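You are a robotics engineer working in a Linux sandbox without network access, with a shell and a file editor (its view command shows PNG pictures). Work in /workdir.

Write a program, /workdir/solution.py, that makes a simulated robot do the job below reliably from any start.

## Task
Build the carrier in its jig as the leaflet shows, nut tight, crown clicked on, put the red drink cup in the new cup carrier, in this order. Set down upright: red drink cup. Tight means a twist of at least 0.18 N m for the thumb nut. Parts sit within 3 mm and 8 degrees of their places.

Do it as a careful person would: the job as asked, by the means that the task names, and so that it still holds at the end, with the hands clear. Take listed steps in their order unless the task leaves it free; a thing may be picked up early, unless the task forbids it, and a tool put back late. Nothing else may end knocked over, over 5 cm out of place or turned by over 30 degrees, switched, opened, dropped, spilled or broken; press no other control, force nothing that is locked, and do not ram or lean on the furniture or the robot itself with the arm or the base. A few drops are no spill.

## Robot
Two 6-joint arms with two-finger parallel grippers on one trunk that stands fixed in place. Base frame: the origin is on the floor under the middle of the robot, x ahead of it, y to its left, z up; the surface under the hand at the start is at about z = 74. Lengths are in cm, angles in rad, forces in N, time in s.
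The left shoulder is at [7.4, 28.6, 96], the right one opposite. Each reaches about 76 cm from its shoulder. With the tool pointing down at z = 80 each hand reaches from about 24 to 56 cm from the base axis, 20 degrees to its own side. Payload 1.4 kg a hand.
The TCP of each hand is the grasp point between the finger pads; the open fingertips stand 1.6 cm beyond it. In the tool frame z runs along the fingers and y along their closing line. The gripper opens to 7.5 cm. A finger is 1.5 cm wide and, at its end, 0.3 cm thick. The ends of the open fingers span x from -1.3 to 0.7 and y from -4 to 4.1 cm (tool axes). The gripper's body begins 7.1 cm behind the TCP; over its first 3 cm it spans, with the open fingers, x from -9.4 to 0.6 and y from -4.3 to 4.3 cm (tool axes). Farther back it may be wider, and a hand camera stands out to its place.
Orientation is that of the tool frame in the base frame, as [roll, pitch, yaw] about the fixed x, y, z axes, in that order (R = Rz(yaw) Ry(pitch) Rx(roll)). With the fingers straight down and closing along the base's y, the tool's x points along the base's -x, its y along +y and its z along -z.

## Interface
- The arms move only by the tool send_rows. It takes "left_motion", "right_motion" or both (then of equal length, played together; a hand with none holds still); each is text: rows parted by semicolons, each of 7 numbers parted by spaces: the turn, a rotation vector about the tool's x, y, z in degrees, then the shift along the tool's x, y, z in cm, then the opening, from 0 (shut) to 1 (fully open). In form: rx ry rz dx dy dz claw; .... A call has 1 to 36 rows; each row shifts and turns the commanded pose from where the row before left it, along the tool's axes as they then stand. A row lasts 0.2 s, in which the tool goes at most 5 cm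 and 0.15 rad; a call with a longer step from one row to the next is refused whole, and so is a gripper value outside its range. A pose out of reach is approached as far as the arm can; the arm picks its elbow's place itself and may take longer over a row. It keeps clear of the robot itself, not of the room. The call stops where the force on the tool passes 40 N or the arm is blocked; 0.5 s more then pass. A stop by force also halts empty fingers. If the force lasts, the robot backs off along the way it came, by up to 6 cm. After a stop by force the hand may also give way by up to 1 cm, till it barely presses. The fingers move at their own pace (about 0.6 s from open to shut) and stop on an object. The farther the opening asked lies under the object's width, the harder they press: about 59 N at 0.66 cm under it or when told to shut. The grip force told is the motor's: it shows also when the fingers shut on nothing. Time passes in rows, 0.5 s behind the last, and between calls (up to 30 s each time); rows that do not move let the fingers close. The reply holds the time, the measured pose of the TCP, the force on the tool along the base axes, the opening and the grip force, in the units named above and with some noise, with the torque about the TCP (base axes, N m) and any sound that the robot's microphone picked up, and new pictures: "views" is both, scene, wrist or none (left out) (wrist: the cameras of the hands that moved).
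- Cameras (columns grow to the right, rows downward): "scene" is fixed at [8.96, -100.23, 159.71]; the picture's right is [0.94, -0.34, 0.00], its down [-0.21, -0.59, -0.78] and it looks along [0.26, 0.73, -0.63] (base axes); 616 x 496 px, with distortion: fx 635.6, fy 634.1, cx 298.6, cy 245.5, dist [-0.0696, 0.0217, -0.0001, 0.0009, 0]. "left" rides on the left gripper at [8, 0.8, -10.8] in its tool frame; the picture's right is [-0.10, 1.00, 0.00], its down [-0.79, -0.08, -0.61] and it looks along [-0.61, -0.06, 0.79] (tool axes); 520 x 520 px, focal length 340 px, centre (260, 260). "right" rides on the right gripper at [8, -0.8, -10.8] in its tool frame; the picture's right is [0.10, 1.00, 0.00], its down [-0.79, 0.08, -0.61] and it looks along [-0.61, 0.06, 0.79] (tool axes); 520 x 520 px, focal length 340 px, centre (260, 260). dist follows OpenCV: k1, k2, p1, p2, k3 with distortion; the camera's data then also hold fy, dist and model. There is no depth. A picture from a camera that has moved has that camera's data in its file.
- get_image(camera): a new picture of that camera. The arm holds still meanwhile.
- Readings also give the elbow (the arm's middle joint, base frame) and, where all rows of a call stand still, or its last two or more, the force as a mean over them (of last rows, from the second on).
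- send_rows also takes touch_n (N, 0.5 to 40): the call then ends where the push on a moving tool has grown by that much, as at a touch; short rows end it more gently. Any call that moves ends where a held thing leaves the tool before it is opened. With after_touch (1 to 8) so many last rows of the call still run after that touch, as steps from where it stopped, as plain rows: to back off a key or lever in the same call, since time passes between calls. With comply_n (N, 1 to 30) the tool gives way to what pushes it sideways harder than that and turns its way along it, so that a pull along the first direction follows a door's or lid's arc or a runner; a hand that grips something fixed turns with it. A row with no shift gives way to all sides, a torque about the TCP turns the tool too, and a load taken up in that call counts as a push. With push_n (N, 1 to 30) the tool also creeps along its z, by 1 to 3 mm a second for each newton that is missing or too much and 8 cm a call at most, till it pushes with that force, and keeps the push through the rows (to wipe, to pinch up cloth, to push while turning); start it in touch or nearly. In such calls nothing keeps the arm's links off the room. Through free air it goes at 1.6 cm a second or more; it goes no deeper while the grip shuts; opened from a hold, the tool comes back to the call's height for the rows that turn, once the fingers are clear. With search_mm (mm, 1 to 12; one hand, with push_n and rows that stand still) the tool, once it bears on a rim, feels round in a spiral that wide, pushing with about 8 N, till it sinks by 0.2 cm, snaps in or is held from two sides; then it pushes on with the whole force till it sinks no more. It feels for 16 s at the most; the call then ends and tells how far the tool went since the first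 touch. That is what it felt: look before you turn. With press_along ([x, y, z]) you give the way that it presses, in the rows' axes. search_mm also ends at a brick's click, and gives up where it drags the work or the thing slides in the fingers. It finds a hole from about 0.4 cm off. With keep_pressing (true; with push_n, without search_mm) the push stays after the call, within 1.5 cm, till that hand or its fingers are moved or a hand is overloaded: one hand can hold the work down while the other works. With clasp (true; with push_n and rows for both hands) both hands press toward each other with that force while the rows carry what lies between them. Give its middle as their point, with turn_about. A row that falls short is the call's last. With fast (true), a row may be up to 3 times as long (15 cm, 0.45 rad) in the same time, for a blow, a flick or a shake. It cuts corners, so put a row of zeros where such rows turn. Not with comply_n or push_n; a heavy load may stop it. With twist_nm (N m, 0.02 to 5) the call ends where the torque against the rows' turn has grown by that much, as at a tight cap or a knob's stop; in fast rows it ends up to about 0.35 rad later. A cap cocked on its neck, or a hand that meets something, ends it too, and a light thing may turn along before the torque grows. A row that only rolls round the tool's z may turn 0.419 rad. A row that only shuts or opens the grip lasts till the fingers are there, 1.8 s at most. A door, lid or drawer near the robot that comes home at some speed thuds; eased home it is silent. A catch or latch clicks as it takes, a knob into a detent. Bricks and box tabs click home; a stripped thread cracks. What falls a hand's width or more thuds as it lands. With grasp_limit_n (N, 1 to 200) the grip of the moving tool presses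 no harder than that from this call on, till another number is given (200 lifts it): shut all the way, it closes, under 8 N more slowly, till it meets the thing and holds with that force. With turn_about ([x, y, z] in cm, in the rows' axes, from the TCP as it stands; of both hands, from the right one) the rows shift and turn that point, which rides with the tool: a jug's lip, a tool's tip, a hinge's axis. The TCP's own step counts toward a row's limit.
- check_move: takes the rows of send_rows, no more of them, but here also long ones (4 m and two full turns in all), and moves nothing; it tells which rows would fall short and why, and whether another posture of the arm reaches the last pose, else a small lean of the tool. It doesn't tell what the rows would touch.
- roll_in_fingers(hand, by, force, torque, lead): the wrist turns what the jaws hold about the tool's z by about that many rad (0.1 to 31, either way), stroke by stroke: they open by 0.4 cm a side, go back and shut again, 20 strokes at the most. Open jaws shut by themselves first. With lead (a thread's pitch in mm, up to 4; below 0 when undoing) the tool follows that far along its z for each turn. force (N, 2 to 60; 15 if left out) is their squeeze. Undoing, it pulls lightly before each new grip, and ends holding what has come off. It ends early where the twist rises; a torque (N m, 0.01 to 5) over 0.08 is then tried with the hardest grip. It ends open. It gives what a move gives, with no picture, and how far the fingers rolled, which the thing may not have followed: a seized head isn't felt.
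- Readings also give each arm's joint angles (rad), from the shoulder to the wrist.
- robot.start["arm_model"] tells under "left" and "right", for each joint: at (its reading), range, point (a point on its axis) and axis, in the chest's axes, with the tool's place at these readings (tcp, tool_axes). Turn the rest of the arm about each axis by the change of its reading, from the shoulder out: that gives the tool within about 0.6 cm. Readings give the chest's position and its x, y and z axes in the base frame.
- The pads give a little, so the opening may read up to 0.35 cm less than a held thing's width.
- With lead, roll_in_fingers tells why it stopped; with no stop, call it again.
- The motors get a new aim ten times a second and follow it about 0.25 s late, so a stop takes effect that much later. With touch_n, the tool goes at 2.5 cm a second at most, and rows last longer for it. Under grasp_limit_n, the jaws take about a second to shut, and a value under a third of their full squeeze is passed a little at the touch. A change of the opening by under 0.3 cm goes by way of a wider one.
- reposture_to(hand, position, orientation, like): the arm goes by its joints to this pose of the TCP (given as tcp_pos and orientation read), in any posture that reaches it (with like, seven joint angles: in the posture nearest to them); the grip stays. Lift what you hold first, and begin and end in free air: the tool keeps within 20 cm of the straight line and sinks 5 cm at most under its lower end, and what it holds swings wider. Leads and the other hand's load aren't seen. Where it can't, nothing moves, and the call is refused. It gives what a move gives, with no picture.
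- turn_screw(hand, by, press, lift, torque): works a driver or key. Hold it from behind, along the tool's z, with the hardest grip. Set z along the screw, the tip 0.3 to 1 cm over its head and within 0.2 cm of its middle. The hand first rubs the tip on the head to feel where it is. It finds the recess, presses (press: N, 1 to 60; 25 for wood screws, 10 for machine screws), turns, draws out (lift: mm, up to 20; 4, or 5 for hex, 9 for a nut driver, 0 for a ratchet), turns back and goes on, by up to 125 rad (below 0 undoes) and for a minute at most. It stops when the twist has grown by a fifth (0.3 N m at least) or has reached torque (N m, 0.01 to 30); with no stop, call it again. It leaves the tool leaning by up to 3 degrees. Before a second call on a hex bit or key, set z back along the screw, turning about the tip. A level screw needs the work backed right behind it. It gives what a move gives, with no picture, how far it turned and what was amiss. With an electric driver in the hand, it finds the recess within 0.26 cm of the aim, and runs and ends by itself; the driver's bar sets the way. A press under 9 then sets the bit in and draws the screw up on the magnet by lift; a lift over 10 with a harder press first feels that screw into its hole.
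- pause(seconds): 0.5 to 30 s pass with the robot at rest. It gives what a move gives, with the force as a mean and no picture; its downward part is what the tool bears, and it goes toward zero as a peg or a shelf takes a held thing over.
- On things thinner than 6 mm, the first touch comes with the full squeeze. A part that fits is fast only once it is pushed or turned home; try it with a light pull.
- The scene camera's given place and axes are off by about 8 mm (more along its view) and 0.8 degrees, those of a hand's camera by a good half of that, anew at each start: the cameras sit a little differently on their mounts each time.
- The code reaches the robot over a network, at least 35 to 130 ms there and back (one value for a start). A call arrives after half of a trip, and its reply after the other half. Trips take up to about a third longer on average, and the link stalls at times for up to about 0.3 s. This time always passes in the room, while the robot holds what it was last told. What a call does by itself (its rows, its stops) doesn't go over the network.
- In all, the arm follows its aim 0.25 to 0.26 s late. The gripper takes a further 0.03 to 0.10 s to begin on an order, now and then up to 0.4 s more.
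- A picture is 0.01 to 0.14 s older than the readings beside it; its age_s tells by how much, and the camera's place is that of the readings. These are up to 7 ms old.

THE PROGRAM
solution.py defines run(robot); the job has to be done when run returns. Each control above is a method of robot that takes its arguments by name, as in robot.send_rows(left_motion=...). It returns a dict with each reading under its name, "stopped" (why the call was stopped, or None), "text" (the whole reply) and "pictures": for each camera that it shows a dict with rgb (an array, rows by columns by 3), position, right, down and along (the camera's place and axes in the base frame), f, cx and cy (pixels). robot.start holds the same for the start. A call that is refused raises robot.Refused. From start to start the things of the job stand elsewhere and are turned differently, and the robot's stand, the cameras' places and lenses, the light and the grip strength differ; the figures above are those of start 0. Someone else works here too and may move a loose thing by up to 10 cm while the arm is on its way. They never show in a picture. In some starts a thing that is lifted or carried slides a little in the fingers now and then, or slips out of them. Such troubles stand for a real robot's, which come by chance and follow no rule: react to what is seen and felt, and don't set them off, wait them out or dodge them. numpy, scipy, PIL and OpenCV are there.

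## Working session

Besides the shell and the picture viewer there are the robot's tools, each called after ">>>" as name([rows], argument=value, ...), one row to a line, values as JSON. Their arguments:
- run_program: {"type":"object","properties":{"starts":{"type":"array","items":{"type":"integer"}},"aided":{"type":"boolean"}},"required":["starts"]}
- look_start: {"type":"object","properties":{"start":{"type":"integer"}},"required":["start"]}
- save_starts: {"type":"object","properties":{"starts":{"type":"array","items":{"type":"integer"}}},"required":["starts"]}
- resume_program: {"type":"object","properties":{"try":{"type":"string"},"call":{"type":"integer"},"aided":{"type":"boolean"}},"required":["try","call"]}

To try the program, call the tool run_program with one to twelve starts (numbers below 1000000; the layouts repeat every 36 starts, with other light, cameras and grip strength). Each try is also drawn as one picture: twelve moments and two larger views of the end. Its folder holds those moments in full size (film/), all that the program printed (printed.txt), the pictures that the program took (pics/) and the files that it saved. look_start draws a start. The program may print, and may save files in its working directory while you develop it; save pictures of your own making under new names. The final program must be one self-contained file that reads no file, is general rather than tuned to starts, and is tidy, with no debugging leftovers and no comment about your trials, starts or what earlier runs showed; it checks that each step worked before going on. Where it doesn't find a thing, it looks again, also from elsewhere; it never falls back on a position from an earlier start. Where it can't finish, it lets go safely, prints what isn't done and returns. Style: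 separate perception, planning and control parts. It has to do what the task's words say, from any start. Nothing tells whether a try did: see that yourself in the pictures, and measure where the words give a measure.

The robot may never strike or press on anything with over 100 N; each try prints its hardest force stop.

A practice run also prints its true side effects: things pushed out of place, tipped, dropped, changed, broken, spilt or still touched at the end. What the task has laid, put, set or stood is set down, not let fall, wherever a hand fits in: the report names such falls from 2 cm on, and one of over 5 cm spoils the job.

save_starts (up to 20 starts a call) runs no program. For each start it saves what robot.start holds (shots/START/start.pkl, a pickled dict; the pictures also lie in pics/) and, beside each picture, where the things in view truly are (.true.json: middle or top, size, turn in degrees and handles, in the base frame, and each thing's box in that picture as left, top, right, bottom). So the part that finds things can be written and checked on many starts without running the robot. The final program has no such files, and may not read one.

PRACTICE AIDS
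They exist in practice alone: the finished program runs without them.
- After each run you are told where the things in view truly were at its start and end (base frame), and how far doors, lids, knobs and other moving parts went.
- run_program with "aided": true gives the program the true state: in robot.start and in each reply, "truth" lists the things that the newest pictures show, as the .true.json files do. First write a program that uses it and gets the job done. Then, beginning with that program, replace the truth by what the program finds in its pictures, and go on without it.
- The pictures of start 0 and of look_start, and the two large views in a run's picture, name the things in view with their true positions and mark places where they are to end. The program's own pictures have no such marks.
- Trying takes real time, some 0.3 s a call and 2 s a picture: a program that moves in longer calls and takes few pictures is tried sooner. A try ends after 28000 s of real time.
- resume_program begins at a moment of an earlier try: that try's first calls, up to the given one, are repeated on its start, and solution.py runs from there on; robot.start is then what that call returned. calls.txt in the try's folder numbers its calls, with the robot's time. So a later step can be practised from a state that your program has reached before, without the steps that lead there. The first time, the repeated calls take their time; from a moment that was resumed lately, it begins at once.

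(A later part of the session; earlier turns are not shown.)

```bash
cd /workdir; ls; ls runs | tail -30; wc src/*; cat src/10_geometry.py src/20_parts.py
```

```text
dev
pics
runs
shots
solution.py
src
start0
021_start26
021_start3
021_start30
022_start10
022_start18
022_start25
022_start26
022_start3
022_start31
022_start33
022_start4
023_start18
024_start18
025_start33
026_start33
027_start33
028_start33
029_start33
030_start12
030_start13
030_start14
030_start15
030_start16
030_start17
030_start19
030_start2
030_start20
030_start21
030_start7
030_start8
   194   1000   7682 src/10_geometry.py
   247   1521  12531 src/20_parts.py
   250   1578  13173 src/30_vision.py
   188    889   8264 src/40_estimate.py
   378   2727  23555 src/45_sight.py
   341   2695  20079 src/50_plan.py
   230   1368  11864 src/60_arm.py
   476   2456  23123 src/70_job.py
  2304  14234 120271 total
import contextlib
import itertools
import re
from dataclasses import dataclass

import cv2
import numpy as np
from scipy.spatial.transform import Rotation

# ======================================================================================
# Geometry (cm, rad; a pose is a 4 x 4 matrix)
# ======================================================================================

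HANDS = ("left", "right")
X, Y, Z = np.eye(3)
DEG = np.pi / 180
DOWN = np.diag([-1.0, 1.0, -1.0])
DECK_FRONT, DECK_TOP, DECK_BOTTOM = 16.0, 85.1, 81.7


def skew(v):
    return np.array([[0, -v[2], v[1]], [v[2], 0, -v[0]], [-v[1], v[0], 0]])


def rot(v):
    """Rotation matrix of a rotation vector."""
    angle = np.sqrt(v[0] * v[0] + v[1] * v[1] + v[2] * v[2])
    if angle < 1e-12:
        return np.eye(3)
    k = skew(np.asarray(v) / angle)
    return np.eye(3) + np.sin(angle) * k + (1 - np.cos(angle)) * k @ k


def rotvec(matrix):
    return Rotation.from_matrix(matrix[..., :3, :3]).as_rotvec()


def pose(position=(0, 0, 0), turn=None):
    result = np.eye(4)
    result[:3, 3] = position
    if turn is not None:
        result[:3, :3] = turn
    return result


def inverse(t):
    return pose(-t[:3, :3].T @ t[:3, 3], t[:3, :3].T)


def apply(t, points):
    """Points moved by a pose; by a stack of poses, a stack of them."""
    return np.asarray(points) @ np.swapaxes(t[..., :3, :3], -1, -2) + (t[:3, 3] if t.ndim == 2 else t[:, None, :3, 3])


def shifted(t, shift):
    result = t.copy()
    result[..., :3, 3] += shift
    return result


def spun(t, angle):
    """The pose turned about its own z."""
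    return t @ pose(turn=rot(angle * Z))


def nudged(t, twist):
    """The pose turned about its own origin by twist[:3] and shifted by twist[3:]."""
    return pose(t[:3, 3] + twist[3:], rot(twist[:3]) @ t[:3, :3])


def twist_between(a, b):
    return np.r_[rotvec(b[:3, :3] @ a[:3, :3].T), b[:3, 3] - a[:3, 3]]


def unit(v):
    return v / np.maximum(np.linalg.norm(v, axis=-1, keepdims=True), 1e-9)


def grid(*axes):
    """All combinations of these coordinates, one a row."""
    return np.array(np.meshgrid(*axes), float).reshape(len(axes), -1).T


def heading(t):
    return np.arctan2(t[1, 0], t[0, 0])


def lean(t):
    """Angle between a pose's z and the vertical."""
    return np.arccos(np.clip(t[2, 2], -1, 1))


def wrap(angle, period=2 * np.pi):
    return (angle + period / 2) % period - period / 2


def gap(a, b):
    """Level distance between two poses."""
    return np.hypot(*(a[:2, 3] - b[:2, 3]))


def pointing(yaw, pitch=0.0):
    """Tool axes: fingers down, swung toward the heading yaw by pitch."""
    return rot(yaw * Z) @ rot(-pitch * Y) @ DOWN


def behind_deck(eyes, rays, margin):
    """Whether the robot's own deck is in the way of rays that go down from these points."""
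    return (eyes[..., 0] - DECK_FRONT - margin) * rays[..., 2] > (eyes[..., 2] - DECK_TOP).clip(0) * rays[..., 0]


class Kinematics:
    """One arm: a turntable, three parallel hinges, then the wrist's yaw and roll."""

    JOINTS = [0, 1, 3, 4, 5, 6]
    SQUARE = np.array([0, 0, np.pi / 2, np.pi / 2, np.pi / 2, 0])
    BALLS = np.array([(9.4, 0, -10.8, 1.3), (0, 0, 0, 3.6), (-7.7, 3.8, -6.6, 3.3), (-7.7, -3.8, -6.6, 3.3),
                      (-2.2, 2.5, -5, 4.8), (-2.2, -2.5, -5, 4.8)])

    def __init__(self, start, hand):
        model, chest = start["arm_model"][hand], np.array(start["chest position"])
        self.zero = np.array(model["at"])[self.JOINTS]
        self.low, self.high = np.array(model["range"])[self.JOINTS].T
        self.points = np.array(model["point"])[self.JOINTS] + chest
        self.axes = unit(np.array(model["axis"])[self.JOINTS])
        self.twists = [np.vstack([np.c_[skew(axis), np.cross(point, axis)], np.zeros(4)])
                       for axis, point in zip(self.axes, self.points)]
        axes = Rotation.from_matrix(np.array(model["tool_axes"]).T).as_matrix()
        self.tool = pose(model["tcp"] + chest, axes)
        tool, axes, points = self.chain(self.SQUARE)
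        self.base = points[0] * [1, 1, 0]
        self.signs = np.sign([axes[0, 2], 1, 1, 1, axes[4, 0], axes[5, 2]])
        wrist = np.array([points[5, 0], points[5, 1], points[4, 2]])
        self.wrist = apply(inverse(tool), wrist)
        plane = lambda v: v[0] + 1j * v[2]
        self.shoulder = plane(points[1] - self.base)
        self.upper, self.fore = plane(points[2] - points[1]), plane(points[3] - points[2])
        self.neck = plane(wrist - points[3])

    def links(self, q):
        """How each link is moved, from the turntable out, at one set of joint angles or a stack of them."""
        moves = [np.eye(4)]
        for twist, angle in zip(self.twists, np.moveaxis(q - self.zero, -1, 0)[..., None, None]):
            moves.append(moves[-1] @ (np.eye(4) + np.sin(angle) * twist + (1 - np.cos(angle)) * (twist @ twist)))
        return moves[1:]

    def forward(self, q):
        return self.links(q)[-1] @ self.tool

    def chain(self, q):
        """The tool's pose, and the direction and a point of each joint's axis."""
        moves = self.links(q)
        return (moves[-1] @ self.tool, np.array([move[:3, :3] @ axis for move, axis in zip(moves, self.axes)]),
                np.array([apply(move, point) for move, point in zip(moves, self.points)]))

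    def jacobian(self, q, point=None):
        """Turn and shift (of the TCP, or of a point that rides with it) per joint angle."""
        tool, axes, points = self.chain(q)
        point = tool[:3, 3] if point is None else point
        return np.vstack([axes.T, np.cross(axes, point - points).T])

    def solve(self, poses):
        """Joint angles for one pose or a stack of them; nan where it is too far."""
        turn = poses[..., :3, :3]
        wrist = poses[..., :3, 3] + turn @ self.wrist - self.base
        swing = np.arctan2(wrist[..., 1], wrist[..., 0])
        cos, sin = np.cos(swing)[..., None], np.sin(swing)[..., None]
        turn = turn @ DOWN
        ahead, across = cos * turn[..., 0, :] + sin * turn[..., 1, :], cos * turn[..., 1, :] - sin * turn[..., 0, :]
        pitch = np.arctan2(ahead[..., 2], turn[..., 2, 2])
        yaw = -np.arcsin(np.clip(across[..., 2], -1, 1))
        roll = np.arctan2(across[..., 0], across[..., 1])
        span = np.hypot(wrist[..., 0], wrist[..., 1]) + 1j * wrist[..., 2]
        span = span - self.shoulder - self.neck * np.exp(-1j * pitch)
        a, b = abs(self.upper), abs(self.fore)
        with np.errstate(invalid="ignore"):
            bend = np.arccos((abs(span) ** 2 - a * a - b * b) / (2 * a * b))
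            elbow = bend + np.angle(self.fore / self.upper)
            shoulder = -np.angle(span / (self.upper + self.fore * np.exp(-1j * elbow)))
        angles = np.stack([swing, shoulder, elbow, pitch - shoulder - elbow, yaw, roll], -1)
        return self.SQUARE + angles * self.signs

    def room(self, q):
        """Angle left to the nearest joint limit; a stretched elbow counts as a limit."""
        low = np.maximum(self.low, [-1.7, -1.0, 0.36, -9, 0.6, -9])
        high = np.minimum(self.high, [1.7, 9, 2.7, 9, 2.54, 9])
        return np.nan_to_num(np.minimum(q - low, high - q).min(-1), nan=-1.0)

    def body_gap(self, tools):
        """How far the gripper stays from the robot's own deck and this arm's pedestal."""
        balls = apply(tools, self.BALLS[:, :3])
        deck = np.hypot((balls[..., 0] - DECK_FRONT).clip(0), balls[..., 2] - balls[..., 2].clip(DECK_BOTTOM, DECK_TOP))
        pedestal = np.linalg.norm((balls - self.base)[..., :2], axis=-1) - 5.7 + np.maximum(balls[..., 2] - 103, 0)
        return (np.minimum(deck, pedestal) - self.BALLS[:, 3]).min(-1)


# ======================================================================================
# What the parts and the gripper look like, and where the parts belong
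# ======================================================================================

TABLE = 74.0
APRON = 20.5  # from the table's front edge to the middle of the jig


class Outline:
    """A convex level contour: points on it, their outward normals, and bounding lines."""

    def __init__(self, points, normals, at, radius=None, corners=()):
        self.points, self.normals, self.at, self.radius = points + at, normals, np.array(at, float), radius
        self.corners = corners
        angles = np.arange(24) * 15 * DEG
        self.sides = np.c_[np.cos(angles), np.sin(angles)]
        self.reach = (self.points @ self.sides.T).max(0)


def circle(radius, at=(0, 0)):
    count = int(np.clip(radius * 20, 20, 72))
    angles = (np.arange(count) + 0.5) * 2 * np.pi / count
    normals = np.c_[np.cos(angles), np.sin(angles)]
    return Outline(radius * normals, normals, at, radius)


def box(length, width, at=(0, 0), corner=0.0):
    points, normals = [], []
    for normal, half, side in (((1, 0), length / 2, width), ((0, 1), width / 2, length)):
        count = int(np.clip(side * 4, 3, 22))
        along = ((np.arange(count) + 0.5) / count - 0.5) * (side - 2 * corner)
        row = half * np.array(normal) + along[:, None] * normal[::-1]
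        points += [row, -row]
        normals += [np.tile(normal, (count, 1)), -np.tile(normal, (count, 1))]
    corners = [] if corner else [np.array(signs) * (length, width) / 2 for signs in itertools.product((-1, 1), repeat=2)]
    return Outline(np.vstack(points), np.vstack(normals).astype(float), at, corners=corners)


def cut_circle(radius, width):
    """A circle with two flats that face along x."""
    arcs, flats = circle(radius), box(width, 2 * np.sqrt(radius ** 2 - width ** 2 / 4))
    on_arc, on_flat = abs(arcs.points[:, 0]) < width / 2, flats.normals[:, 0] != 0
    return Outline(np.vstack([arcs.points[on_arc], flats.points[on_flat]]),
                   np.vstack([arcs.normals[on_arc], flats.normals[on_flat]]), (0, 0))


@dataclass
class Solid:
    """An outline drawn up from one height to another, growing by flare on the way.

    tone tells how its inside differs from what surrounds it in a picture."""
    outline: Outline
    bottom: float
    top: float
    tone: str = None
    holes: tuple = ()
    flare: float = 0.0
    creases: bool = True
    weight: float = 1.0
    clear: bool = False

    def __post_init__(self):
        slope = self.flare / (self.top - self.bottom)
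        sides = np.c_[self.outline.sides, np.full(len(self.outline.sides), -slope)]
        self.slope = slope
        self.normals = np.vstack([sides, Z, -Z])
        self.offsets = np.r_[self.outline.reach - slope * self.bottom, self.top, -self.bottom]

    def depth(self, points):
        """How far points lie inside it (below zero: outside)."""
        depth = (self.offsets - points @ self.normals.T).min(-1)
        for hole in self.holes:
            depth = np.minimum(depth, -(hole.offsets - points @ hole.normals.T)[..., :-2].min(-1)
                               + 9 * (points[..., 2] < hole.bottom - 1e-3))
        return depth

    def span(self, points, rays, margin):
        """Where the lines from points along rays enter and leave it."""
        left, rate = self.offsets + margin - points @ self.normals.T, rays @ self.normals.T
        at = left / np.where(abs(rate) < 1e-9, 1e-9, rate)
        return np.where(rate < 0, at, 0).max(1), np.where(rate >= 0, at, 1e3).min(1)

    def hides(self, points, eye):
        rays = unit(eye - points)
        enter, leave = self.span(points, rays, -0.05)
        length = leave - enter
        for hole in self.holes:
            hole_enter, hole_leave = hole.span(points, rays, 0.03)
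            length -= np.maximum(np.minimum(leave, hole_leave) - np.maximum(enter, hole_enter), 0)
        return length > 0.03

    def contours(self, eye):
        """Its edges as seen from eye: (points, tangents, outward directions, tone, weight)."""
        outline, found = self.outline, []
        for z, up in ((self.bottom, -1), (self.top, 1)):
            points, tangents, side = self.rim(z)
            cap_shows, side_shows = (eye[2] - z) * up > 0, ((eye - points) * side).sum(1) > 0
            profile, crease = side_shows != cap_shows, side_shows & cap_shows & self.creases
            out = side + up * Z
            found.append((points[profile], tangents[profile], out[profile], self.tone, 1.0))
            found.append((points[crease], tangents[crease], out[crease], "any", 0.4))
            for hole in self.holes:
                if cap_shows and hole.bottom <= z <= hole.top and hole.tone:
                    points, tangents, side = hole.rim(z)
                    keep = np.ones(len(points), bool)
                    for other in self.holes:
                        keep &= (other is hole) | (other.depth(points - up * 0.2 * Z) < -0.05)
                    found.append((points[keep], tangents[keep], side[keep], hole.tone, -0.7))
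        count = int(np.clip((self.top - self.bottom) * 3.5, 0, 10))
        rises = (np.arange(count) + 0.5) / max(count, 1) * (self.top - self.bottom)
        for corner in outline.corners:
            faces = np.sign(corner) * (eye[:2] - outline.at - corner) > 0
            if faces[0] != faces[1]:
                points = np.r_[outline.at + corner, self.bottom] + rises[:, None] * Z
                out = np.r_[np.sign(corner), 0]
                found.append((points, np.tile(Z, (count, 1)), np.tile(out, (count, 1)), self.tone, 1.0))
        if outline.radius:
            toward = eye[:2] - outline.at
            cosine = (outline.radius + self.slope * (eye[2] - self.bottom)) / max(np.hypot(*toward), 1e-6)
            for sign in (-1, 1) if abs(cosine) < 0.97 else ():
                out = rot((np.arctan2(toward[1], toward[0]) + sign * np.arccos(cosine)) * Z) @ X
                tangent = Z + self.slope * out
                points = np.r_[outline.at, self.bottom] + outline.radius * out + rises[:, None] * tangent
                found.append((points, np.tile(tangent, (count, 1)), np.tile(out, (count, 1)), self.tone, 1.0))
        return [(*contour[:4], contour[4] * self.weight) for contour in found if self.tone]

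    def rim(self, z):
        outline, count = self.outline, len(self.outline.points)
        points = np.c_[outline.points + outline.normals * self.slope * (z - self.bottom), np.full(count, z)]
        tangents = np.c_[-outline.normals[:, 1], outline.normals[:, 0], np.zeros(count)]
        return points, tangents, np.c_[outline.normals, np.full(count, -self.slope)]


@dataclass
class Shape:
    """A part, with its origin in the middle of its underside. Turned by period it looks the same.

    One that may topple has a waist: the height at which it is held across. Reversible, it has no top side.
    swivel tells how readily it turns in the fingers."""
    solids: list
    radius: float
    height: float
    period: float = 0.0
    colour: str = None
    waist: float = None
    reversible: bool = False
    swivel: float = 1.0

    def __post_init__(self):
        self.points = np.vstack([solid.rim(z)[0][::3] for solid in self.solids for z in (solid.bottom, solid.top)])

    def turns(self, step):
        """The headings at which it looks different, so far apart along its rim."""
        return np.arange(-self.period / 2, self.period / 2, step / self.radius) if self.period else [0.0]

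    @property
    def flat(self):
        """The jig and the boards, on which other things lie."""
        return self.radius > 7


SHAPES = {
    "jig": Shape([Solid(box(15.02, 15.02, corner=1.0), 0.15, 1.5, "blue", (
        Solid(circle(5.2), 1.2, 1.5, "dark"), Solid(box(2.4, 1.05, (6.3, 0)), 1.2, 1.5)))],
        7.5, 1.5, np.pi / 2, "blue"),
    "sole board": Shape([Solid(box(24, 26, corner=0.8), 0, 1.2, "dark", creases=False)], 13, 1.2, np.pi),
    "crown board": Shape([Solid(box(24, 15, corner=0.8), 0, 1.2, "dark", creases=False)], 10, 1.2, np.pi),
    "sole": Shape([Solid(circle(5.03), 0.15, 0.4, "brown"),
                   Solid(box(1.57, 2.16), 0.4, 2.63, "any", weight=0.6),
                   Solid(circle(0.4), 2.65, 5.0, "any", creases=False),
                   Solid(box(0.7, 0.8, (5.35, 0)), 0.2, 0.4, "any", creases=False, weight=0.7),
                   Solid(box(0.96, 0.8, (6.15, 0)), 0.2, 2.33, "any", weight=0.6)], 5.0, 5.1, 2 * np.pi, "brown"),
    "ballast": Shape([Solid(cut_circle(4.32, 5.22), 0.05, 0.95, "any", (
        Solid(circle(0.855, (0, 2.62)), 0, 1.0, "any"), Solid(circle(0.855, (0, -2.62)), 0, 1.0, "any"),
        Solid(box(1.74, 2.34), 0, 1.0, "any")))], 4.3, 1.0, np.pi),
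    "magnet": Shape([Solid(circle(0.79), 0.1, 1.91, "red", creases=False)], 0.8, 2.0, 0, "red", 1.0, True),
    "shell": Shape([Solid(circle(5.355), 0.1, 4.0, "light", (
        Solid(circle(4.96), 2.5, 4.0, "any"), Solid(circle(4.96), 0, 2.25))),
        Solid(circle(4.96), 2.25, 2.54, "none", (Solid(circle(0.44), 2.25, 2.54, "dark"),), creases=False)], 5.36, 4.0),
    "washer": Shape([Solid(circle(1.6), 0.06, 0.34, "green", (Solid(circle(0.47), 0, 0.4, "any"),), creases=False)],
                    1.6, 0.4, colour="green"),
    "nut": Shape([Solid(circle(0.79), 0, 0.58, "any", (Solid(circle(0.46), 0, 0.5, "any"),), weight=0.8),
                  Solid(circle(1.365), 0.58, 1.56, "gold", (Solid(circle(0.44), 0.6, 1.6, "any"),), creases=False)],
                 1.35, 1.6, 0, "gold", 1.05),
    "crown": Shape([Solid(circle(4.89), 0.1, 1.42, "light"),
                    Solid(circle(4.13), 1.42, 3.6, "any", (Solid(circle(3.0), 2.6, 3.6, "any", flare=0.78),), flare=-0.1),
                    Solid(circle(3.0), 2.4, 2.6, "any", creases=False, weight=0.6)], 4.89, 3.6),
    "cup": Shape([Solid(circle(2.85), 0.25, 6.0, "dark", flare=0.47, creases=False),
                  Solid(circle(4.13), 8.09, 8.15, "dark", (Solid(circle(3.6), 8, 9),), creases=False, weight=0.7),
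                  Solid(circle(3.5), 6.0, 8.1, None, (Solid(circle(3.4), 6.0, 8.1, flare=0.25),), flare=0.35, clear=True)],
                 3.85, 8.2, colour="drink", swivel=0.15),
}
DRINK_LEVEL, DRINK_RADIUS = 6.0, 3.25


@dataclass
class Seat:
    """Where a part belongs on its base, and heights over that: it is free of all from clear on, meets its guide at
    entry, is caught in it below caught, is let go at rest, and is put in below home. play is its room to the sides."""
    base: str
    offset: tuple
    clear: float
    entry: float
    caught: float
    rest: float
    home: float
    play: float


SEATS = {
    "sole": Seat("jig", (0, 0, 1.2), 0.8, 0.3, 0.19, -0.3, 0.22, 0.2),
    "ballast": Seat("sole", (0, 0, 0.4), 4.7, 2.25, 1.85, -0.2, 0.35, 0.075),
    "magnet 1": Seat("ballast", (0, 2.61, 0), 1.0, 1.0, 0.82, -0.1, 0.5, 0.05),
    "magnet 2": Seat("ballast", (0, -2.61, 0), 1.0, 1.0, 0.82, -0.1, 0.5, 0.05),
    "shell": Seat("sole", (0, 0, 0.4), 4.7, 2.45, 2.05, -0.2, 0.3, 0.04),
    "washer": Seat("sole", (0, 0, 2.9), 2.2, 2.2, 1.8, 0.4, 0.5, 0.05),
    "nut": Seat("sole", (0, 0, 3.4), 1.7, 1.7, 1.3, 0.6, 1.2, 0.05),
    "crown": Seat("shell", (0, 0, 2.6), 2.1, 1.4, 1.0, -0.1, 0.6, 0.09),
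    "cup": Seat("crown", (0, 0, 2.6), 1.0, 1.0, 0.7, -0.2, 0.6, 0.2),
}


def seat_height(name):
    return seat_height(SEATS[name].base) + SEATS[name].offset[2] if name in SEATS else TABLE


# The right hand's camera and the contours of its fingers, in tool axes; the left hand is its mirror image.
# A contour runs from the finger's outer base over its tip to its inner base; y counts from the pad.
CAMERA = pose((7.97, -0.78, -10.77), Rotation.from_matrix(np.array(
    [[0.0975, 0.9952, 0.0], [-0.7869, 0.0772, -0.6122], [-0.6093, 0.0596, 0.7907]]).T).as_matrix())
FINGERS = np.array([
    [(0.57, -2.31, -4.89), (0.54, -0.71, -0.99), (0.43, -0.26, 1.95), (0.46, 0.04, 1.75),
     (-0.57, 0.04, 1.75), (-1.96, 0.01, 0.42), (-4.43, -0.13, -2.67)],
    [(0.61, 2.51, -5.24), (0.57, 0.80, -1.0), (0.41, 0.41, 1.99), (0.48, 0.06, 1.71),
     (-0.56, 0.05, 1.68), (-1.96, 0.05, 0.07), (-4.34, 0.19, -2.75)]])
FULL_OPENING = 7.5


def camera_mount(hand):
    return CAMERA if hand == "right" else np.diag([1, -1, 1, 1]) @ CAMERA @ np.diag([-1, 1, 1, 1])


def finger_contours(hand, width):
    contours = FINGERS + np.array([-1, 1])[:, None, None] * width / 2 * Y
    return contours if hand == "right" else contours * [1, -1, 1]
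```

```bash
cd /workdir; cat src/70_job.py
```

```text
# ======================================================================================
# The job
# ======================================================================================

# The twist (N m) by which the nut is made tight, over what its free run takes.
TWIST = 0.35

# Points of the table to look at, for the left arm: x, y, the tool's heading and pitch, and the opening.
SURVEY = ((44, 8, -20, 14, 7.5), (28, 6, -25, 4, 4.5), (27, 32, 0, 4, 7.5), (44, 33, 5, 14, 6.0),
          (60, 36, 8, 25, 7.5), (59, 12, -15, 25, 7.5), (36, 44, 20, 8, 7.5), (53, 46, 20, 22, 7.5))


class Job:
    def __init__(self, robot):
        self.estimate = Estimate(robot.start)
        self.sight, self.planner = Sight(self.estimate), Planner(self.estimate)
        self.arms = {hand: Arm(robot, self.estimate, self.planner, hand) for hand in HANDS}
        self.parked = {hand: False for hand in HANDS}
        self.done, self.mishaps, self.upsets, self.surveys = [], 0, 0, 0

    # ---- looking

    def use(self, hand):
        """The arm, with any other one out of its way."""
        for other, side in zip(HANDS, (1, -1)):
            if other != hand and not self.parked[other]:
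                self.arms[other].travel(pose((24, 44 * side, 100), pointing(0.6 * side, 0.1)), speed=4.0)
                self.parked[other] = True
        if hand:
            self.parked[hand] = False
            return self.arms[hand]

    def loose(self, thing):
        """Whether a thing lies about, so that it may be moved unseen."""
        fixed = thing.built or thing.holder or (thing.name == "jig" and self.estimate["sole"].built)
        return thing.pose is not None and not fixed

    def look(self, arm, empty=False, review=None):
        """Take a picture, follow what is known and look for the rest. Tells which things were at their places."""
        picture = arm.picture()
        seen = self.sight.read(picture, empty)
        if review and review.shape.waist:
            self.sight.review(picture, review)
        for thing, there in seen.items():
            if there is False and self.loose(thing) and thing.misses >= thing.sightings:
                log("lost", thing.name)  #D
                self.estimate.forget(thing)
        for thing in self.estimate.things.values():
            if thing.pose is None or (self.loose(thing) and thing.misses > 1):
                seen[thing] = self.sight.find(picture, thing) or seen.get(thing, False)
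        debug_look(self, picture, seen)  #D
        return seen

    def survey(self, things):
        """Look over the table until these things are known, each time from a little elsewhere."""
        for hand, side in zip(HANDS, (1, -1)):
            for count, (x, y, yaw, pitch, opening) in enumerate(SURVEY):
                missing = [thing for thing in things if thing.pose is None]
                mine = [thing for thing in missing if len(things) == 1 or
                        (thing.name in ("cup", "crown", "nut", "washer", "crown board")) == (hand == "right")]
                if not mine and (count >= 4 or len(things) == 1):
                    break
                turn, distance = (0, 18, -18)[self.surveys % 3], (39, 31)[self.surveys % 2]
                arm, axes = self.use(hand), pointing((side * yaw + turn) * DEG, pitch * DEG)
                eye = np.array([x, side * y, TABLE + 1]) - distance * axes @ [-np.sin(13 * DEG), 0, np.cos(13 * DEG)]
                arm.opening = opening
                with contextlib.suppress(Trouble):
                    arm.travel(pose(eye - axes @ camera_mount(hand)[:3, 3], axes), speed=4.0)
                self.look(arm, empty=True)
        self.surveys += 1

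    def inspect(self, point, distance, headings=(0, -20, 20, -45, 45)):
        """Look at a point with the hand on its side, or else the other."""
        hands = sorted(HANDS, key=lambda hand: np.linalg.norm(point - self.arms[hand].kinematics.base) + 8 * self.parked[hand])
        for hand in hands:
            view = self.planner.view(hand, point, distance, headings=headings)
            if view is not None:
                arm = self.use(hand)
                arm.opening = FULL_OPENING
                arm.travel(view, speed=4.0)
                return self.look(arm, empty=True)
        return {}

    def locate(self, thing):
        """Make sure that a thing is known: look around where it was, then all over the table."""
        if self.loose(thing) and thing.misses > 1:
            self.estimate.forget(thing)
        if thing.last is not None:
            for distance, shift, headings in ((30, (0, 0), (0, -20, 20)), (28, (-9, 0), (0, -20, 20)),
                                              (28, (2, 8), (-45, -20)), (28, (2, -8), (45, 20)),
                                              (28, (8, 0), (0, -20, 20)), (23, (0, 0), (-45, 45))):
                if thing.pose is None:
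                    self.inspect(np.r_[thing.last[:2, 3] + shift, TABLE + 2], distance, headings)
        if thing.pose is None:
            self.survey([thing])
        if thing.pose is None:
            raise Trouble(f"the {thing.name} is nowhere to be seen")

    def verify(self, thing):
        """Have a close look at a thing, from other sides too if need be; forget it if it does not show."""
        for headings in ((0, -20, 20), (-45, -20), (45, 20)):
            if thing.pose is None or self.inspect(thing.pose[:3, 3], 21 + thing.shape.height, headings).get(thing):
                return
        if thing.pose is not None:
            self.estimate.forget(thing)

    def watch(self, arm, thing):
        """Look at a held thing, which may have slid in the fingers."""
        for slack in (0.1, 1.0, 2.5, 5.0):
            if arm.width < 0.2:
                break
            self.estimate.loosen(thing, slack * np.r_[np.array([3, 4, 3]) * DEG * thing.shape.swivel, 0.15, 0.04, 0.25])
            if self.look(arm).get(thing) is not False:
                return
        raise Trouble(f"the {thing.name} has slipped")

    # ---- where parts belong

    def seat(self, thing):
        seat = SEATS[thing.name]
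        if self.estimate[seat.base].pose is None:
            raise Trouble(f"the {seat.base} is not where it was")
        return self.estimate[seat.base].pose @ pose(seat.offset)

    def offset(self, thing):
        """From the thing's seat to the thing."""
        return self.estimate.place(thing)[:3, 3] - self.seat(thing)[:3, 3]

    def seated(self, thing):
        if thing.pose is None:
            return False
        seat, shape, miss = SEATS[thing.name], thing.shape, inverse(self.seat(thing)) @ thing.pose
        turn = abs(wrap(heading(miss), shape.period)) if shape.period else 0
        log("  seated?", thing.name, miss[:3, 3] * 10, lean(miss) / DEG, turn / DEG)  #D
        return (np.hypot(*miss[:2, 3]) < seat.play + 0.2 and turn < 7 * DEG and lean(miss) < 12 * DEG
                and -0.5 < miss[2, 3] + shape.radius * lean(miss) < seat.home)

    def tie(self, thing):
        """Take in that a thing sits on its seat."""
        seat, parts = SEATS[thing.name], [0, 1, 3, 4, 5]
        spread = np.array([0.3 * DEG, 0.3 * DEG, 0, 0.6 * seat.play, 0.6 * seat.play, 0.02])
        change = np.r_[np.cross(thing.pose[:3, 2], self.seat(thing)[:3, 2]), -self.offset(thing)]
        self.estimate.impose(self.estimate.relative_rows(thing, self.estimate[seat.base])[parts], change[parts], spread[parts])

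    # ---- picking up and setting down

    def pick(self, thing, move):
        arm, grip, estimate = self.use(move.hand), move.grip, self.estimate
        planned = thing.pose

        def goal(rise):
            tool = spun(thing.pose, move.lift_spin) @ grip.tool
            return shifted(tool, rise * Z + min(rise, over) * slant(tool))

        def confirm(empty=False, review=None):
            there = self.look(arm, empty, review).get(thing)
            if there is False and thing.pose is not None:
                there = self.look(arm).get(thing)
            if there is False and thing.pose is not None:
                estimate.forget(thing)
            if thing.pose is None or gap(thing.pose, planned) > 1.5 or thing.pose[:3, 2] @ planned[:3, 2] < 0.95 or \
                    abs(thing.pose[2, 3] - planned[2, 3]) > 1.0 or thing.sightings < 2:
                raise Trouble(f"the {thing.name} is not as it was")
            return there

        over = apply(thing.pose, thing.shape.points)[:, 2].max() - apply(spun(thing.pose, move.lift_spin) @ grip.tool, TIP)[2]
        arm.opening = max(grip.approach, 4.5)
        arm.travel(self.planner.raised(arm.hand, goal(over), 6))
        confirm(empty=True, review=thing)
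        arm.opening = grip.approach
        arm.slide(goal(over + 3), speed=1.5)
        shown = confirm(review=thing)
        arm.slide(goal(over + 1.1))
        if not (confirm() or shown):
            estimate.forget(thing)
            raise Trouble(f"the {thing.name} does not show under the hand")
        arm.creep(goal(over + 0.2), TIP, 0.2)
        arm.slide(goal(-0.1), speed=0.5, learn=False)
        if arm.miss(goal(0), TIP)[2] > 1.2:
            estimate.forget(thing)
            raise Trouble(f"the fingers do not get down to the {thing.name}")
        for _ in range(2):
            if arm.miss(goal(0), TIP)[2] > 0.12:
                arm.push(2)
        confirm()
        log("before grip", arm.miss(goal(0), TIP) * 10, arm.force)  #D
        estimate.hand_over(thing, arm.hand)
        arm.grasp(thing)
        for each in self.arms.values():
            each.snaps = 0
        log("gripped", arm.width, arm.force)  #D
        if abs(arm.width - grip.width) > min(0.4, 0.55 * grip.width):
            estimate.forget(thing)
            raise Trouble(f"the fingers missed the {thing.name}")
        estimate.loosen(thing, np.r_[np.array([2, 1, 2]) * DEG * thing.shape.swivel, 0.06, 0.25, 0.04])
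        touch = apply(spun(np.eye(4), move.lift_spin) @ grip.tool, TIP)
        rows = np.zeros((1, len(estimate.covariance)))
        rows[0, thing.slots] = np.r_[np.cross(thing.pose[:3, :3] @ touch, Y), Y]
        estimate.impose(rows, -apply(thing.pose, touch)[1:2], [0.04 if grip.width > 1 else 0.1], wary=False)
        self.look(arm)
        arm.slide(shifted(arm.tool, 2.5 * Z), speed=0.8)
        self.watch(arm, thing)

    def holding(self, thing, move, place, rise):
        """The tool's pose at which the held thing is level and by rise over a place."""
        turn = heading(spun(place, move.set_spin) @ move.grip.tool @ thing.pose)
        if thing.shape.period:
            turn -= wrap(turn - heading(place), thing.shape.period)
        return pose(place[:3, 3] + rise * Z, rot(turn * Z)) @ inverse(thing.pose)

    def insert(self, thing, move):
        """Bring a held part over its seat, lower it until it goes in, and let go."""
        arm, seat, estimate = self.arms[move.hand], SEATS[thing.name], self.estimate

        def goal(rise, aside=0.0):
            return shifted(self.holding(thing, move, self.seat(thing), rise), aside)

        def press(rise, aside=0.0):
            arm.slide(goal(rise, aside), speed=0.4, learn=False)
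            estimate.jostle(0.08, 0.4 * DEG)
            self.watch(arm, thing)
            log("pressed", self.offset(thing) * 10, arm.force)  #D
            return self.offset(thing)[2]

        arm.travel(self.planner.raised(arm.hand, goal(seat.clear + 1.0), 2.5), speed=1.5 if thing.name == "cup" else 2.5)
        self.watch(arm, thing)
        arm.slide(goal(seat.clear + 1.0))
        self.watch(arm, thing)
        debug_mark(self, "over " + thing.name, move)  #D
        for attempt in range(14):
            inward = unit((arm.kinematics.base - self.seat(thing)[:3, 3]) * [1, 1, 0])
            aside = (0.3 * seat.play + 0.04) * np.sqrt(attempt % 7) * rot(2.4 * (attempt - 1) * Z) @ inward
            if attempt or seat.clear > seat.entry:
                arm.slide(goal(seat.entry + 1.1, aside), speed=0.7)
                self.watch(arm, thing)
            fingers = apply(goal(max(seat.rest, 0) + 0.4), gripper_points(arm.hand, arm.width))
            if self.planner.clearance(fingers) < -0.3:
                raise Trouble(f"the {thing.name} sits badly in the fingers")
            arm.creep(goal(seat.entry + 0.25, aside), thing.pose[:3, 3], 0.5 * seat.play + 0.06)
            log("hover", self.offset(thing) * 10, arm.force)  #D
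            if press(max(seat.entry - 0.9, seat.rest), aside) < seat.caught:
                break
        else:
            raise Trouble(f"the {thing.name} does not go in")
        if seat.entry - 0.9 > seat.rest:
            press(seat.rest)
        thing.built = True
        estimate.jostle(0.06, 0.3 * DEG)
        if not self.release(arm, thing, move.grip.release):
            self.verify(thing)

    def release(self, arm, thing, opening, falls=False):
        """Let go and rise over the thing. True if it is then seen at its place."""
        self.estimate.hand_over(thing, None)
        self.estimate.loosen(thing, [1.5 * DEG] * 3 + [0.08, 0.08, 0.4])
        arm.grip(opening)
        over = apply(thing.pose, thing.shape.points)[:, 2].max() - apply(arm.tool, TIP)[2]
        arm.slide(shifted(arm.tool, (over + 1.5) * Z + over * slant(arm.tool)), speed=0.8)
        arm.opening = FULL_OPENING
        arm.slide(self.planner.raised(arm.hand, arm.tool, 6 if falls else 2), speed=0.8)
        if falls:
            self.estimate.forget(thing)
        return self.look(arm).get(thing)

    def set_down(self, thing, tool, falls=False, doubt=0.0):
        """Put a held thing on the table, with the tool at this pose.

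        falls: it will settle otherwise than it is held. doubt: how much lower it may hang than is known."""
        arm = self.arms[thing.holder]
        arm.travel(shifted(tool, (2.0 + doubt) * Z), speed=1.5 if thing.name == "cup" else 2.5)
        with contextlib.suppress(Trouble):
            self.watch(arm, thing)
        foot = apply(tool @ thing.pose, thing.shape.points)[:, 2].min()
        if not arm.touch_down(shifted(tool, (TABLE + doubt - foot) * Z)):
            raise Trouble(f"nothing bears the {thing.name}")
        self.release(arm, thing, arm.width + 1.4, falls)

    def recover(self):
        """After a mishap: set down what a hand still holds, and lift the hands clear."""
        self.upsets += 1
        for arm in self.arms.values():
            thing = self.estimate.load(arm.hand)
            if thing:
                arm.grasp(thing)
            if thing and arm.width > 0.2:
                arm.slide(self.planner.raised(arm.hand, arm.tool, 3), speed=0.8)
                with contextlib.suppress(Trouble):
                    self.watch(arm, thing)
                tool = self.planner.aside(thing)
                if tool is not None and self.upsets < 4:
                    self.set_down(thing, tool, falls=True, doubt=0.3 * thing.shape.height)
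                    continue
                if not arm.touch_down(arm.tool):
                    raise Trouble(f"nothing bears the {thing.name}")
            if thing:
                self.estimate.forget(thing)
            if not self.parked[arm.hand]:
                arm.grip(min(arm.width + 1.2, FULL_OPENING))
                arm.slide(self.planner.raised(arm.hand, shifted(arm.tool, 5 * slant(arm.tool)), 6))
        self.upsets = 0

    # ---- the steps

    def mount(self, thing):
        """One go at bringing a part to its seat or nearer to that. True once it is seen to sit there."""
        self.locate(self.estimate["jig"])
        self.locate(thing)
        if not thing.built and self.seated(thing):
            self.verify(thing)
        if thing.pose is not None and not self.seated(thing):
            thing.built = False
            self.carry(thing)
        thing.built = self.seated(thing)
        if thing.built and thing.name not in ("nut", "crown"):
            self.tie(thing)
        return thing.built

    def carry(self, thing):
        """Take a part to its seat; one that has toppled or is badly placed for that, first to another place on the table."""
        if thing.shape.waist and lean(thing.pose) > 25 * DEG:
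            move, tool = self.planner.tumble(thing)
            if move is None:
                self.estimate.forget(thing)
                raise Trouble(f"no grip stands the {thing.name} up")
            log("flip", move.hand, lean(thing.pose) / DEG, lean(tool @ inverse(move.grip.tool)) / DEG, tool[:3, 3])  #D
            self.pick(thing, move)
            return self.set_down(thing, tool, falls=True)
        goal = shifted(self.seat(thing), max(SEATS[thing.name].rest, 0) * Z)
        moves = self.planner.moves(thing, thing.pose, goal)
        direct = moves[min(self.mishaps // 2, len(moves) - 1)] if moves else None
        if direct is None or direct.cost > 6:
            cost, move, place = self.planner.relay(thing, goal)
            if move and (direct is None or cost < direct.cost):
                log("relay", move.hand, place[:3, 3], cost, direct and direct.cost)  #D
                self.pick(thing, move)
                return self.set_down(thing, self.holding(thing, move, place, 0))
        if direct is None:
            move = self.planner.any_grip(thing)
            if move is None:
                self.estimate.forget(thing)
                raise Trouble(f"no grip takes the {thing.name}")
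            log("relay any", move.hand, move.cost)  #D
            self.pick(thing, move)
            return self.recover()
        log("move", thing.name, direct.hand, direct.cost, np.arccos(-direct.grip.tool[2, 2]) / DEG)  #D
        self.pick(thing, direct)
        self.insert(thing, direct)

    def busy(self):
        return next((hand for hand in HANDS if not self.parked[hand]), None)

    def tighten(self, nut):
        """Run the nut down stroke by stroke; turn slowly near its seat, until the twist has grown by TWIST.

        The hand bears down to keep the sole's tab in its slot. Should that ride out, the tight work is turned back."""
        debug_mark(self, "tighten")  #D
        move = self.planner.stroke(self.seat(nut), 0.4, self.busy())
        arm, estimate, first, last = self.use(move.hand), self.estimate, move.lift_spin, move.set_spin
        log("stroke", move.hand, move.cost, np.arccos(-move.grip.tool[2, 2]) / DEG, (move.lift_spin - move.set_spin) / DEG)  #D
        winder, twist, returns = Winder(arm, nut, move), 0.0, 0

        def come_to(goal, tilt=0.0):
            arm.slide(goal, speed=3.5)
            estimate.loosen(nut, [0.3 * DEG] * 3 + [0.03, 0.03, 0.05])
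            estimate.jostle(0.1, 0.3 * DEG, tilt)
            self.look(arm)
            log("stroke", self.offset(nut) * 10, lean(estimate["shell"].pose) / DEG)  #D
            if nut.misses > 3:
                estimate.forget(nut)
                raise Trouble("the nut is not on the stud")
            return self.offset(nut)[2]

        arm.opening = move.grip.approach
        arm.travel(winder.goal(first, 2.5))
        self.look(arm)
        for _ in range(64):
            height = come_to(winder.goal(first), 1.5 * DEG * (twist >= TWIST))
            if twist >= TWIST and (lean(estimate["shell"].pose) < 1.1 * DEG or returns > 3):
                self.tie(estimate["sole"])
                return come_to(shifted(arm.tool, 3.5 * Z)) < 0.3 and not nut.misses
            if twist >= TWIST:
                come_to(winder.goal(last))
                winder.take(last, 200)
                winder.wind(last, first, 4, 0.7 * TWIST)
                twist, returns = 0.0, returns + 1
            elif height < 0.2 or (height < 0.35 and twist > 0.12):
                winder.take(first, 200)
                twist = winder.wind(first, last, 10, TWIST)
            else:
                winder.take(first, 20)
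                twist = min(winder.run(first, last, 10), 0.9 * TWIST)
                if twist > 0.15 and height > 0.35:
                    winder.turn(last, first, 4)
            arm.grip(move.grip.release)
        raise Trouble("the nut does not get tight")

    def click(self, crown):
        """Press the crown home with the shut fingertips on the floor of its pocket. True if it has snapped in."""
        debug_mark(self, "click")  #D
        move = self.planner.stroke(self.seat(crown), 2.6, self.busy())
        arm, spin = self.use(move.hand), (move.lift_spin + move.set_spin) / 2

        def goal(rise):
            return pose(crown.pose[:3, 3] + rise * Z, rot(spin * Z)) @ move.grip.tool

        def snapped():
            return any(each.snaps for each in self.arms.values())

        arm.opening = 0
        arm.travel(goal(2.5))
        self.look(arm)
        arm.slide(goal(-0.3), speed=0.6, learn=False)
        aim = arm.aim
        for count in range(6):
            arm.push(5)
            log("push", arm.force, (arm.tool - goal(0))[:3, 3] * 10)  #D
            if count and snapped():
                break
        arm.send([arm.aim + share * (aim - arm.aim) for share in (0.25, 0.5, 0.75, 1)])
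        arm.slide(goal(2.5))
        arm.opening = FULL_OPENING
        self.estimate.loosen(crown, [2 * DEG, 2 * DEG, 0, 0.1, 0.1, 0.3])
        self.estimate.jostle(0.08, 0.4 * DEG)
        self.look(arm)
        log("clicked", self.offset(crown) * 10, lean(crown.pose) / DEG)  #D
        home = self.seated(crown) and (snapped() or self.offset(crown)[2] < 0.08)
        if home:
            self.tie(crown)
        return home

    def stand_back(self, cup):
        """Draw the hands away. True if the cup is still seen in the carrier."""
        if not self.inspect(apply(cup.pose, 4 * Z), 34).get(cup):
            self.verify(cup)
        return self.seated(cup)

    def fit(self, thing):
        """Mount a part and make it fast, with fresh tries after mishaps."""
        finish = {"nut": self.tighten, "crown": self.click, "cup": self.stand_back}.get(thing.name)
        why, upset, self.mishaps = f"the {thing.name} does not stay in its place", False, 0
        for _ in range(16):
            try:
                if upset:
                    self.recover()
                upset = False
                if self.mount(thing) and (finish is None or finish(thing)):
                    return
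            except (Trouble, np.linalg.LinAlgError) as trouble:
                log("TROUBLE", trouble)  #D
                why, upset, self.mishaps = str(trouble), True, self.mishaps + 1
        raise Trouble(why)

    def build(self):
        for name in list(SEATS)[len(self.done):]:
            debug_mark(self, name)  #D
            self.fit(self.estimate[name])
            self.done.append(name)

    def withdraw(self):
        """Give up: leave the hands empty and clear of the work."""
        for _ in range(6):
            with contextlib.suppress(Trouble):
                self.recover()
                return self.use(None)


def run(robot):
    job = Job(robot)
    try:
        job.survey(list(job.estimate.things.values()))
        job.build()
    except Trouble as trouble:
        job.withdraw()
        print(f"Not done: {', '.join(name for name in SEATS if name not in job.done)} ({trouble}).")
```

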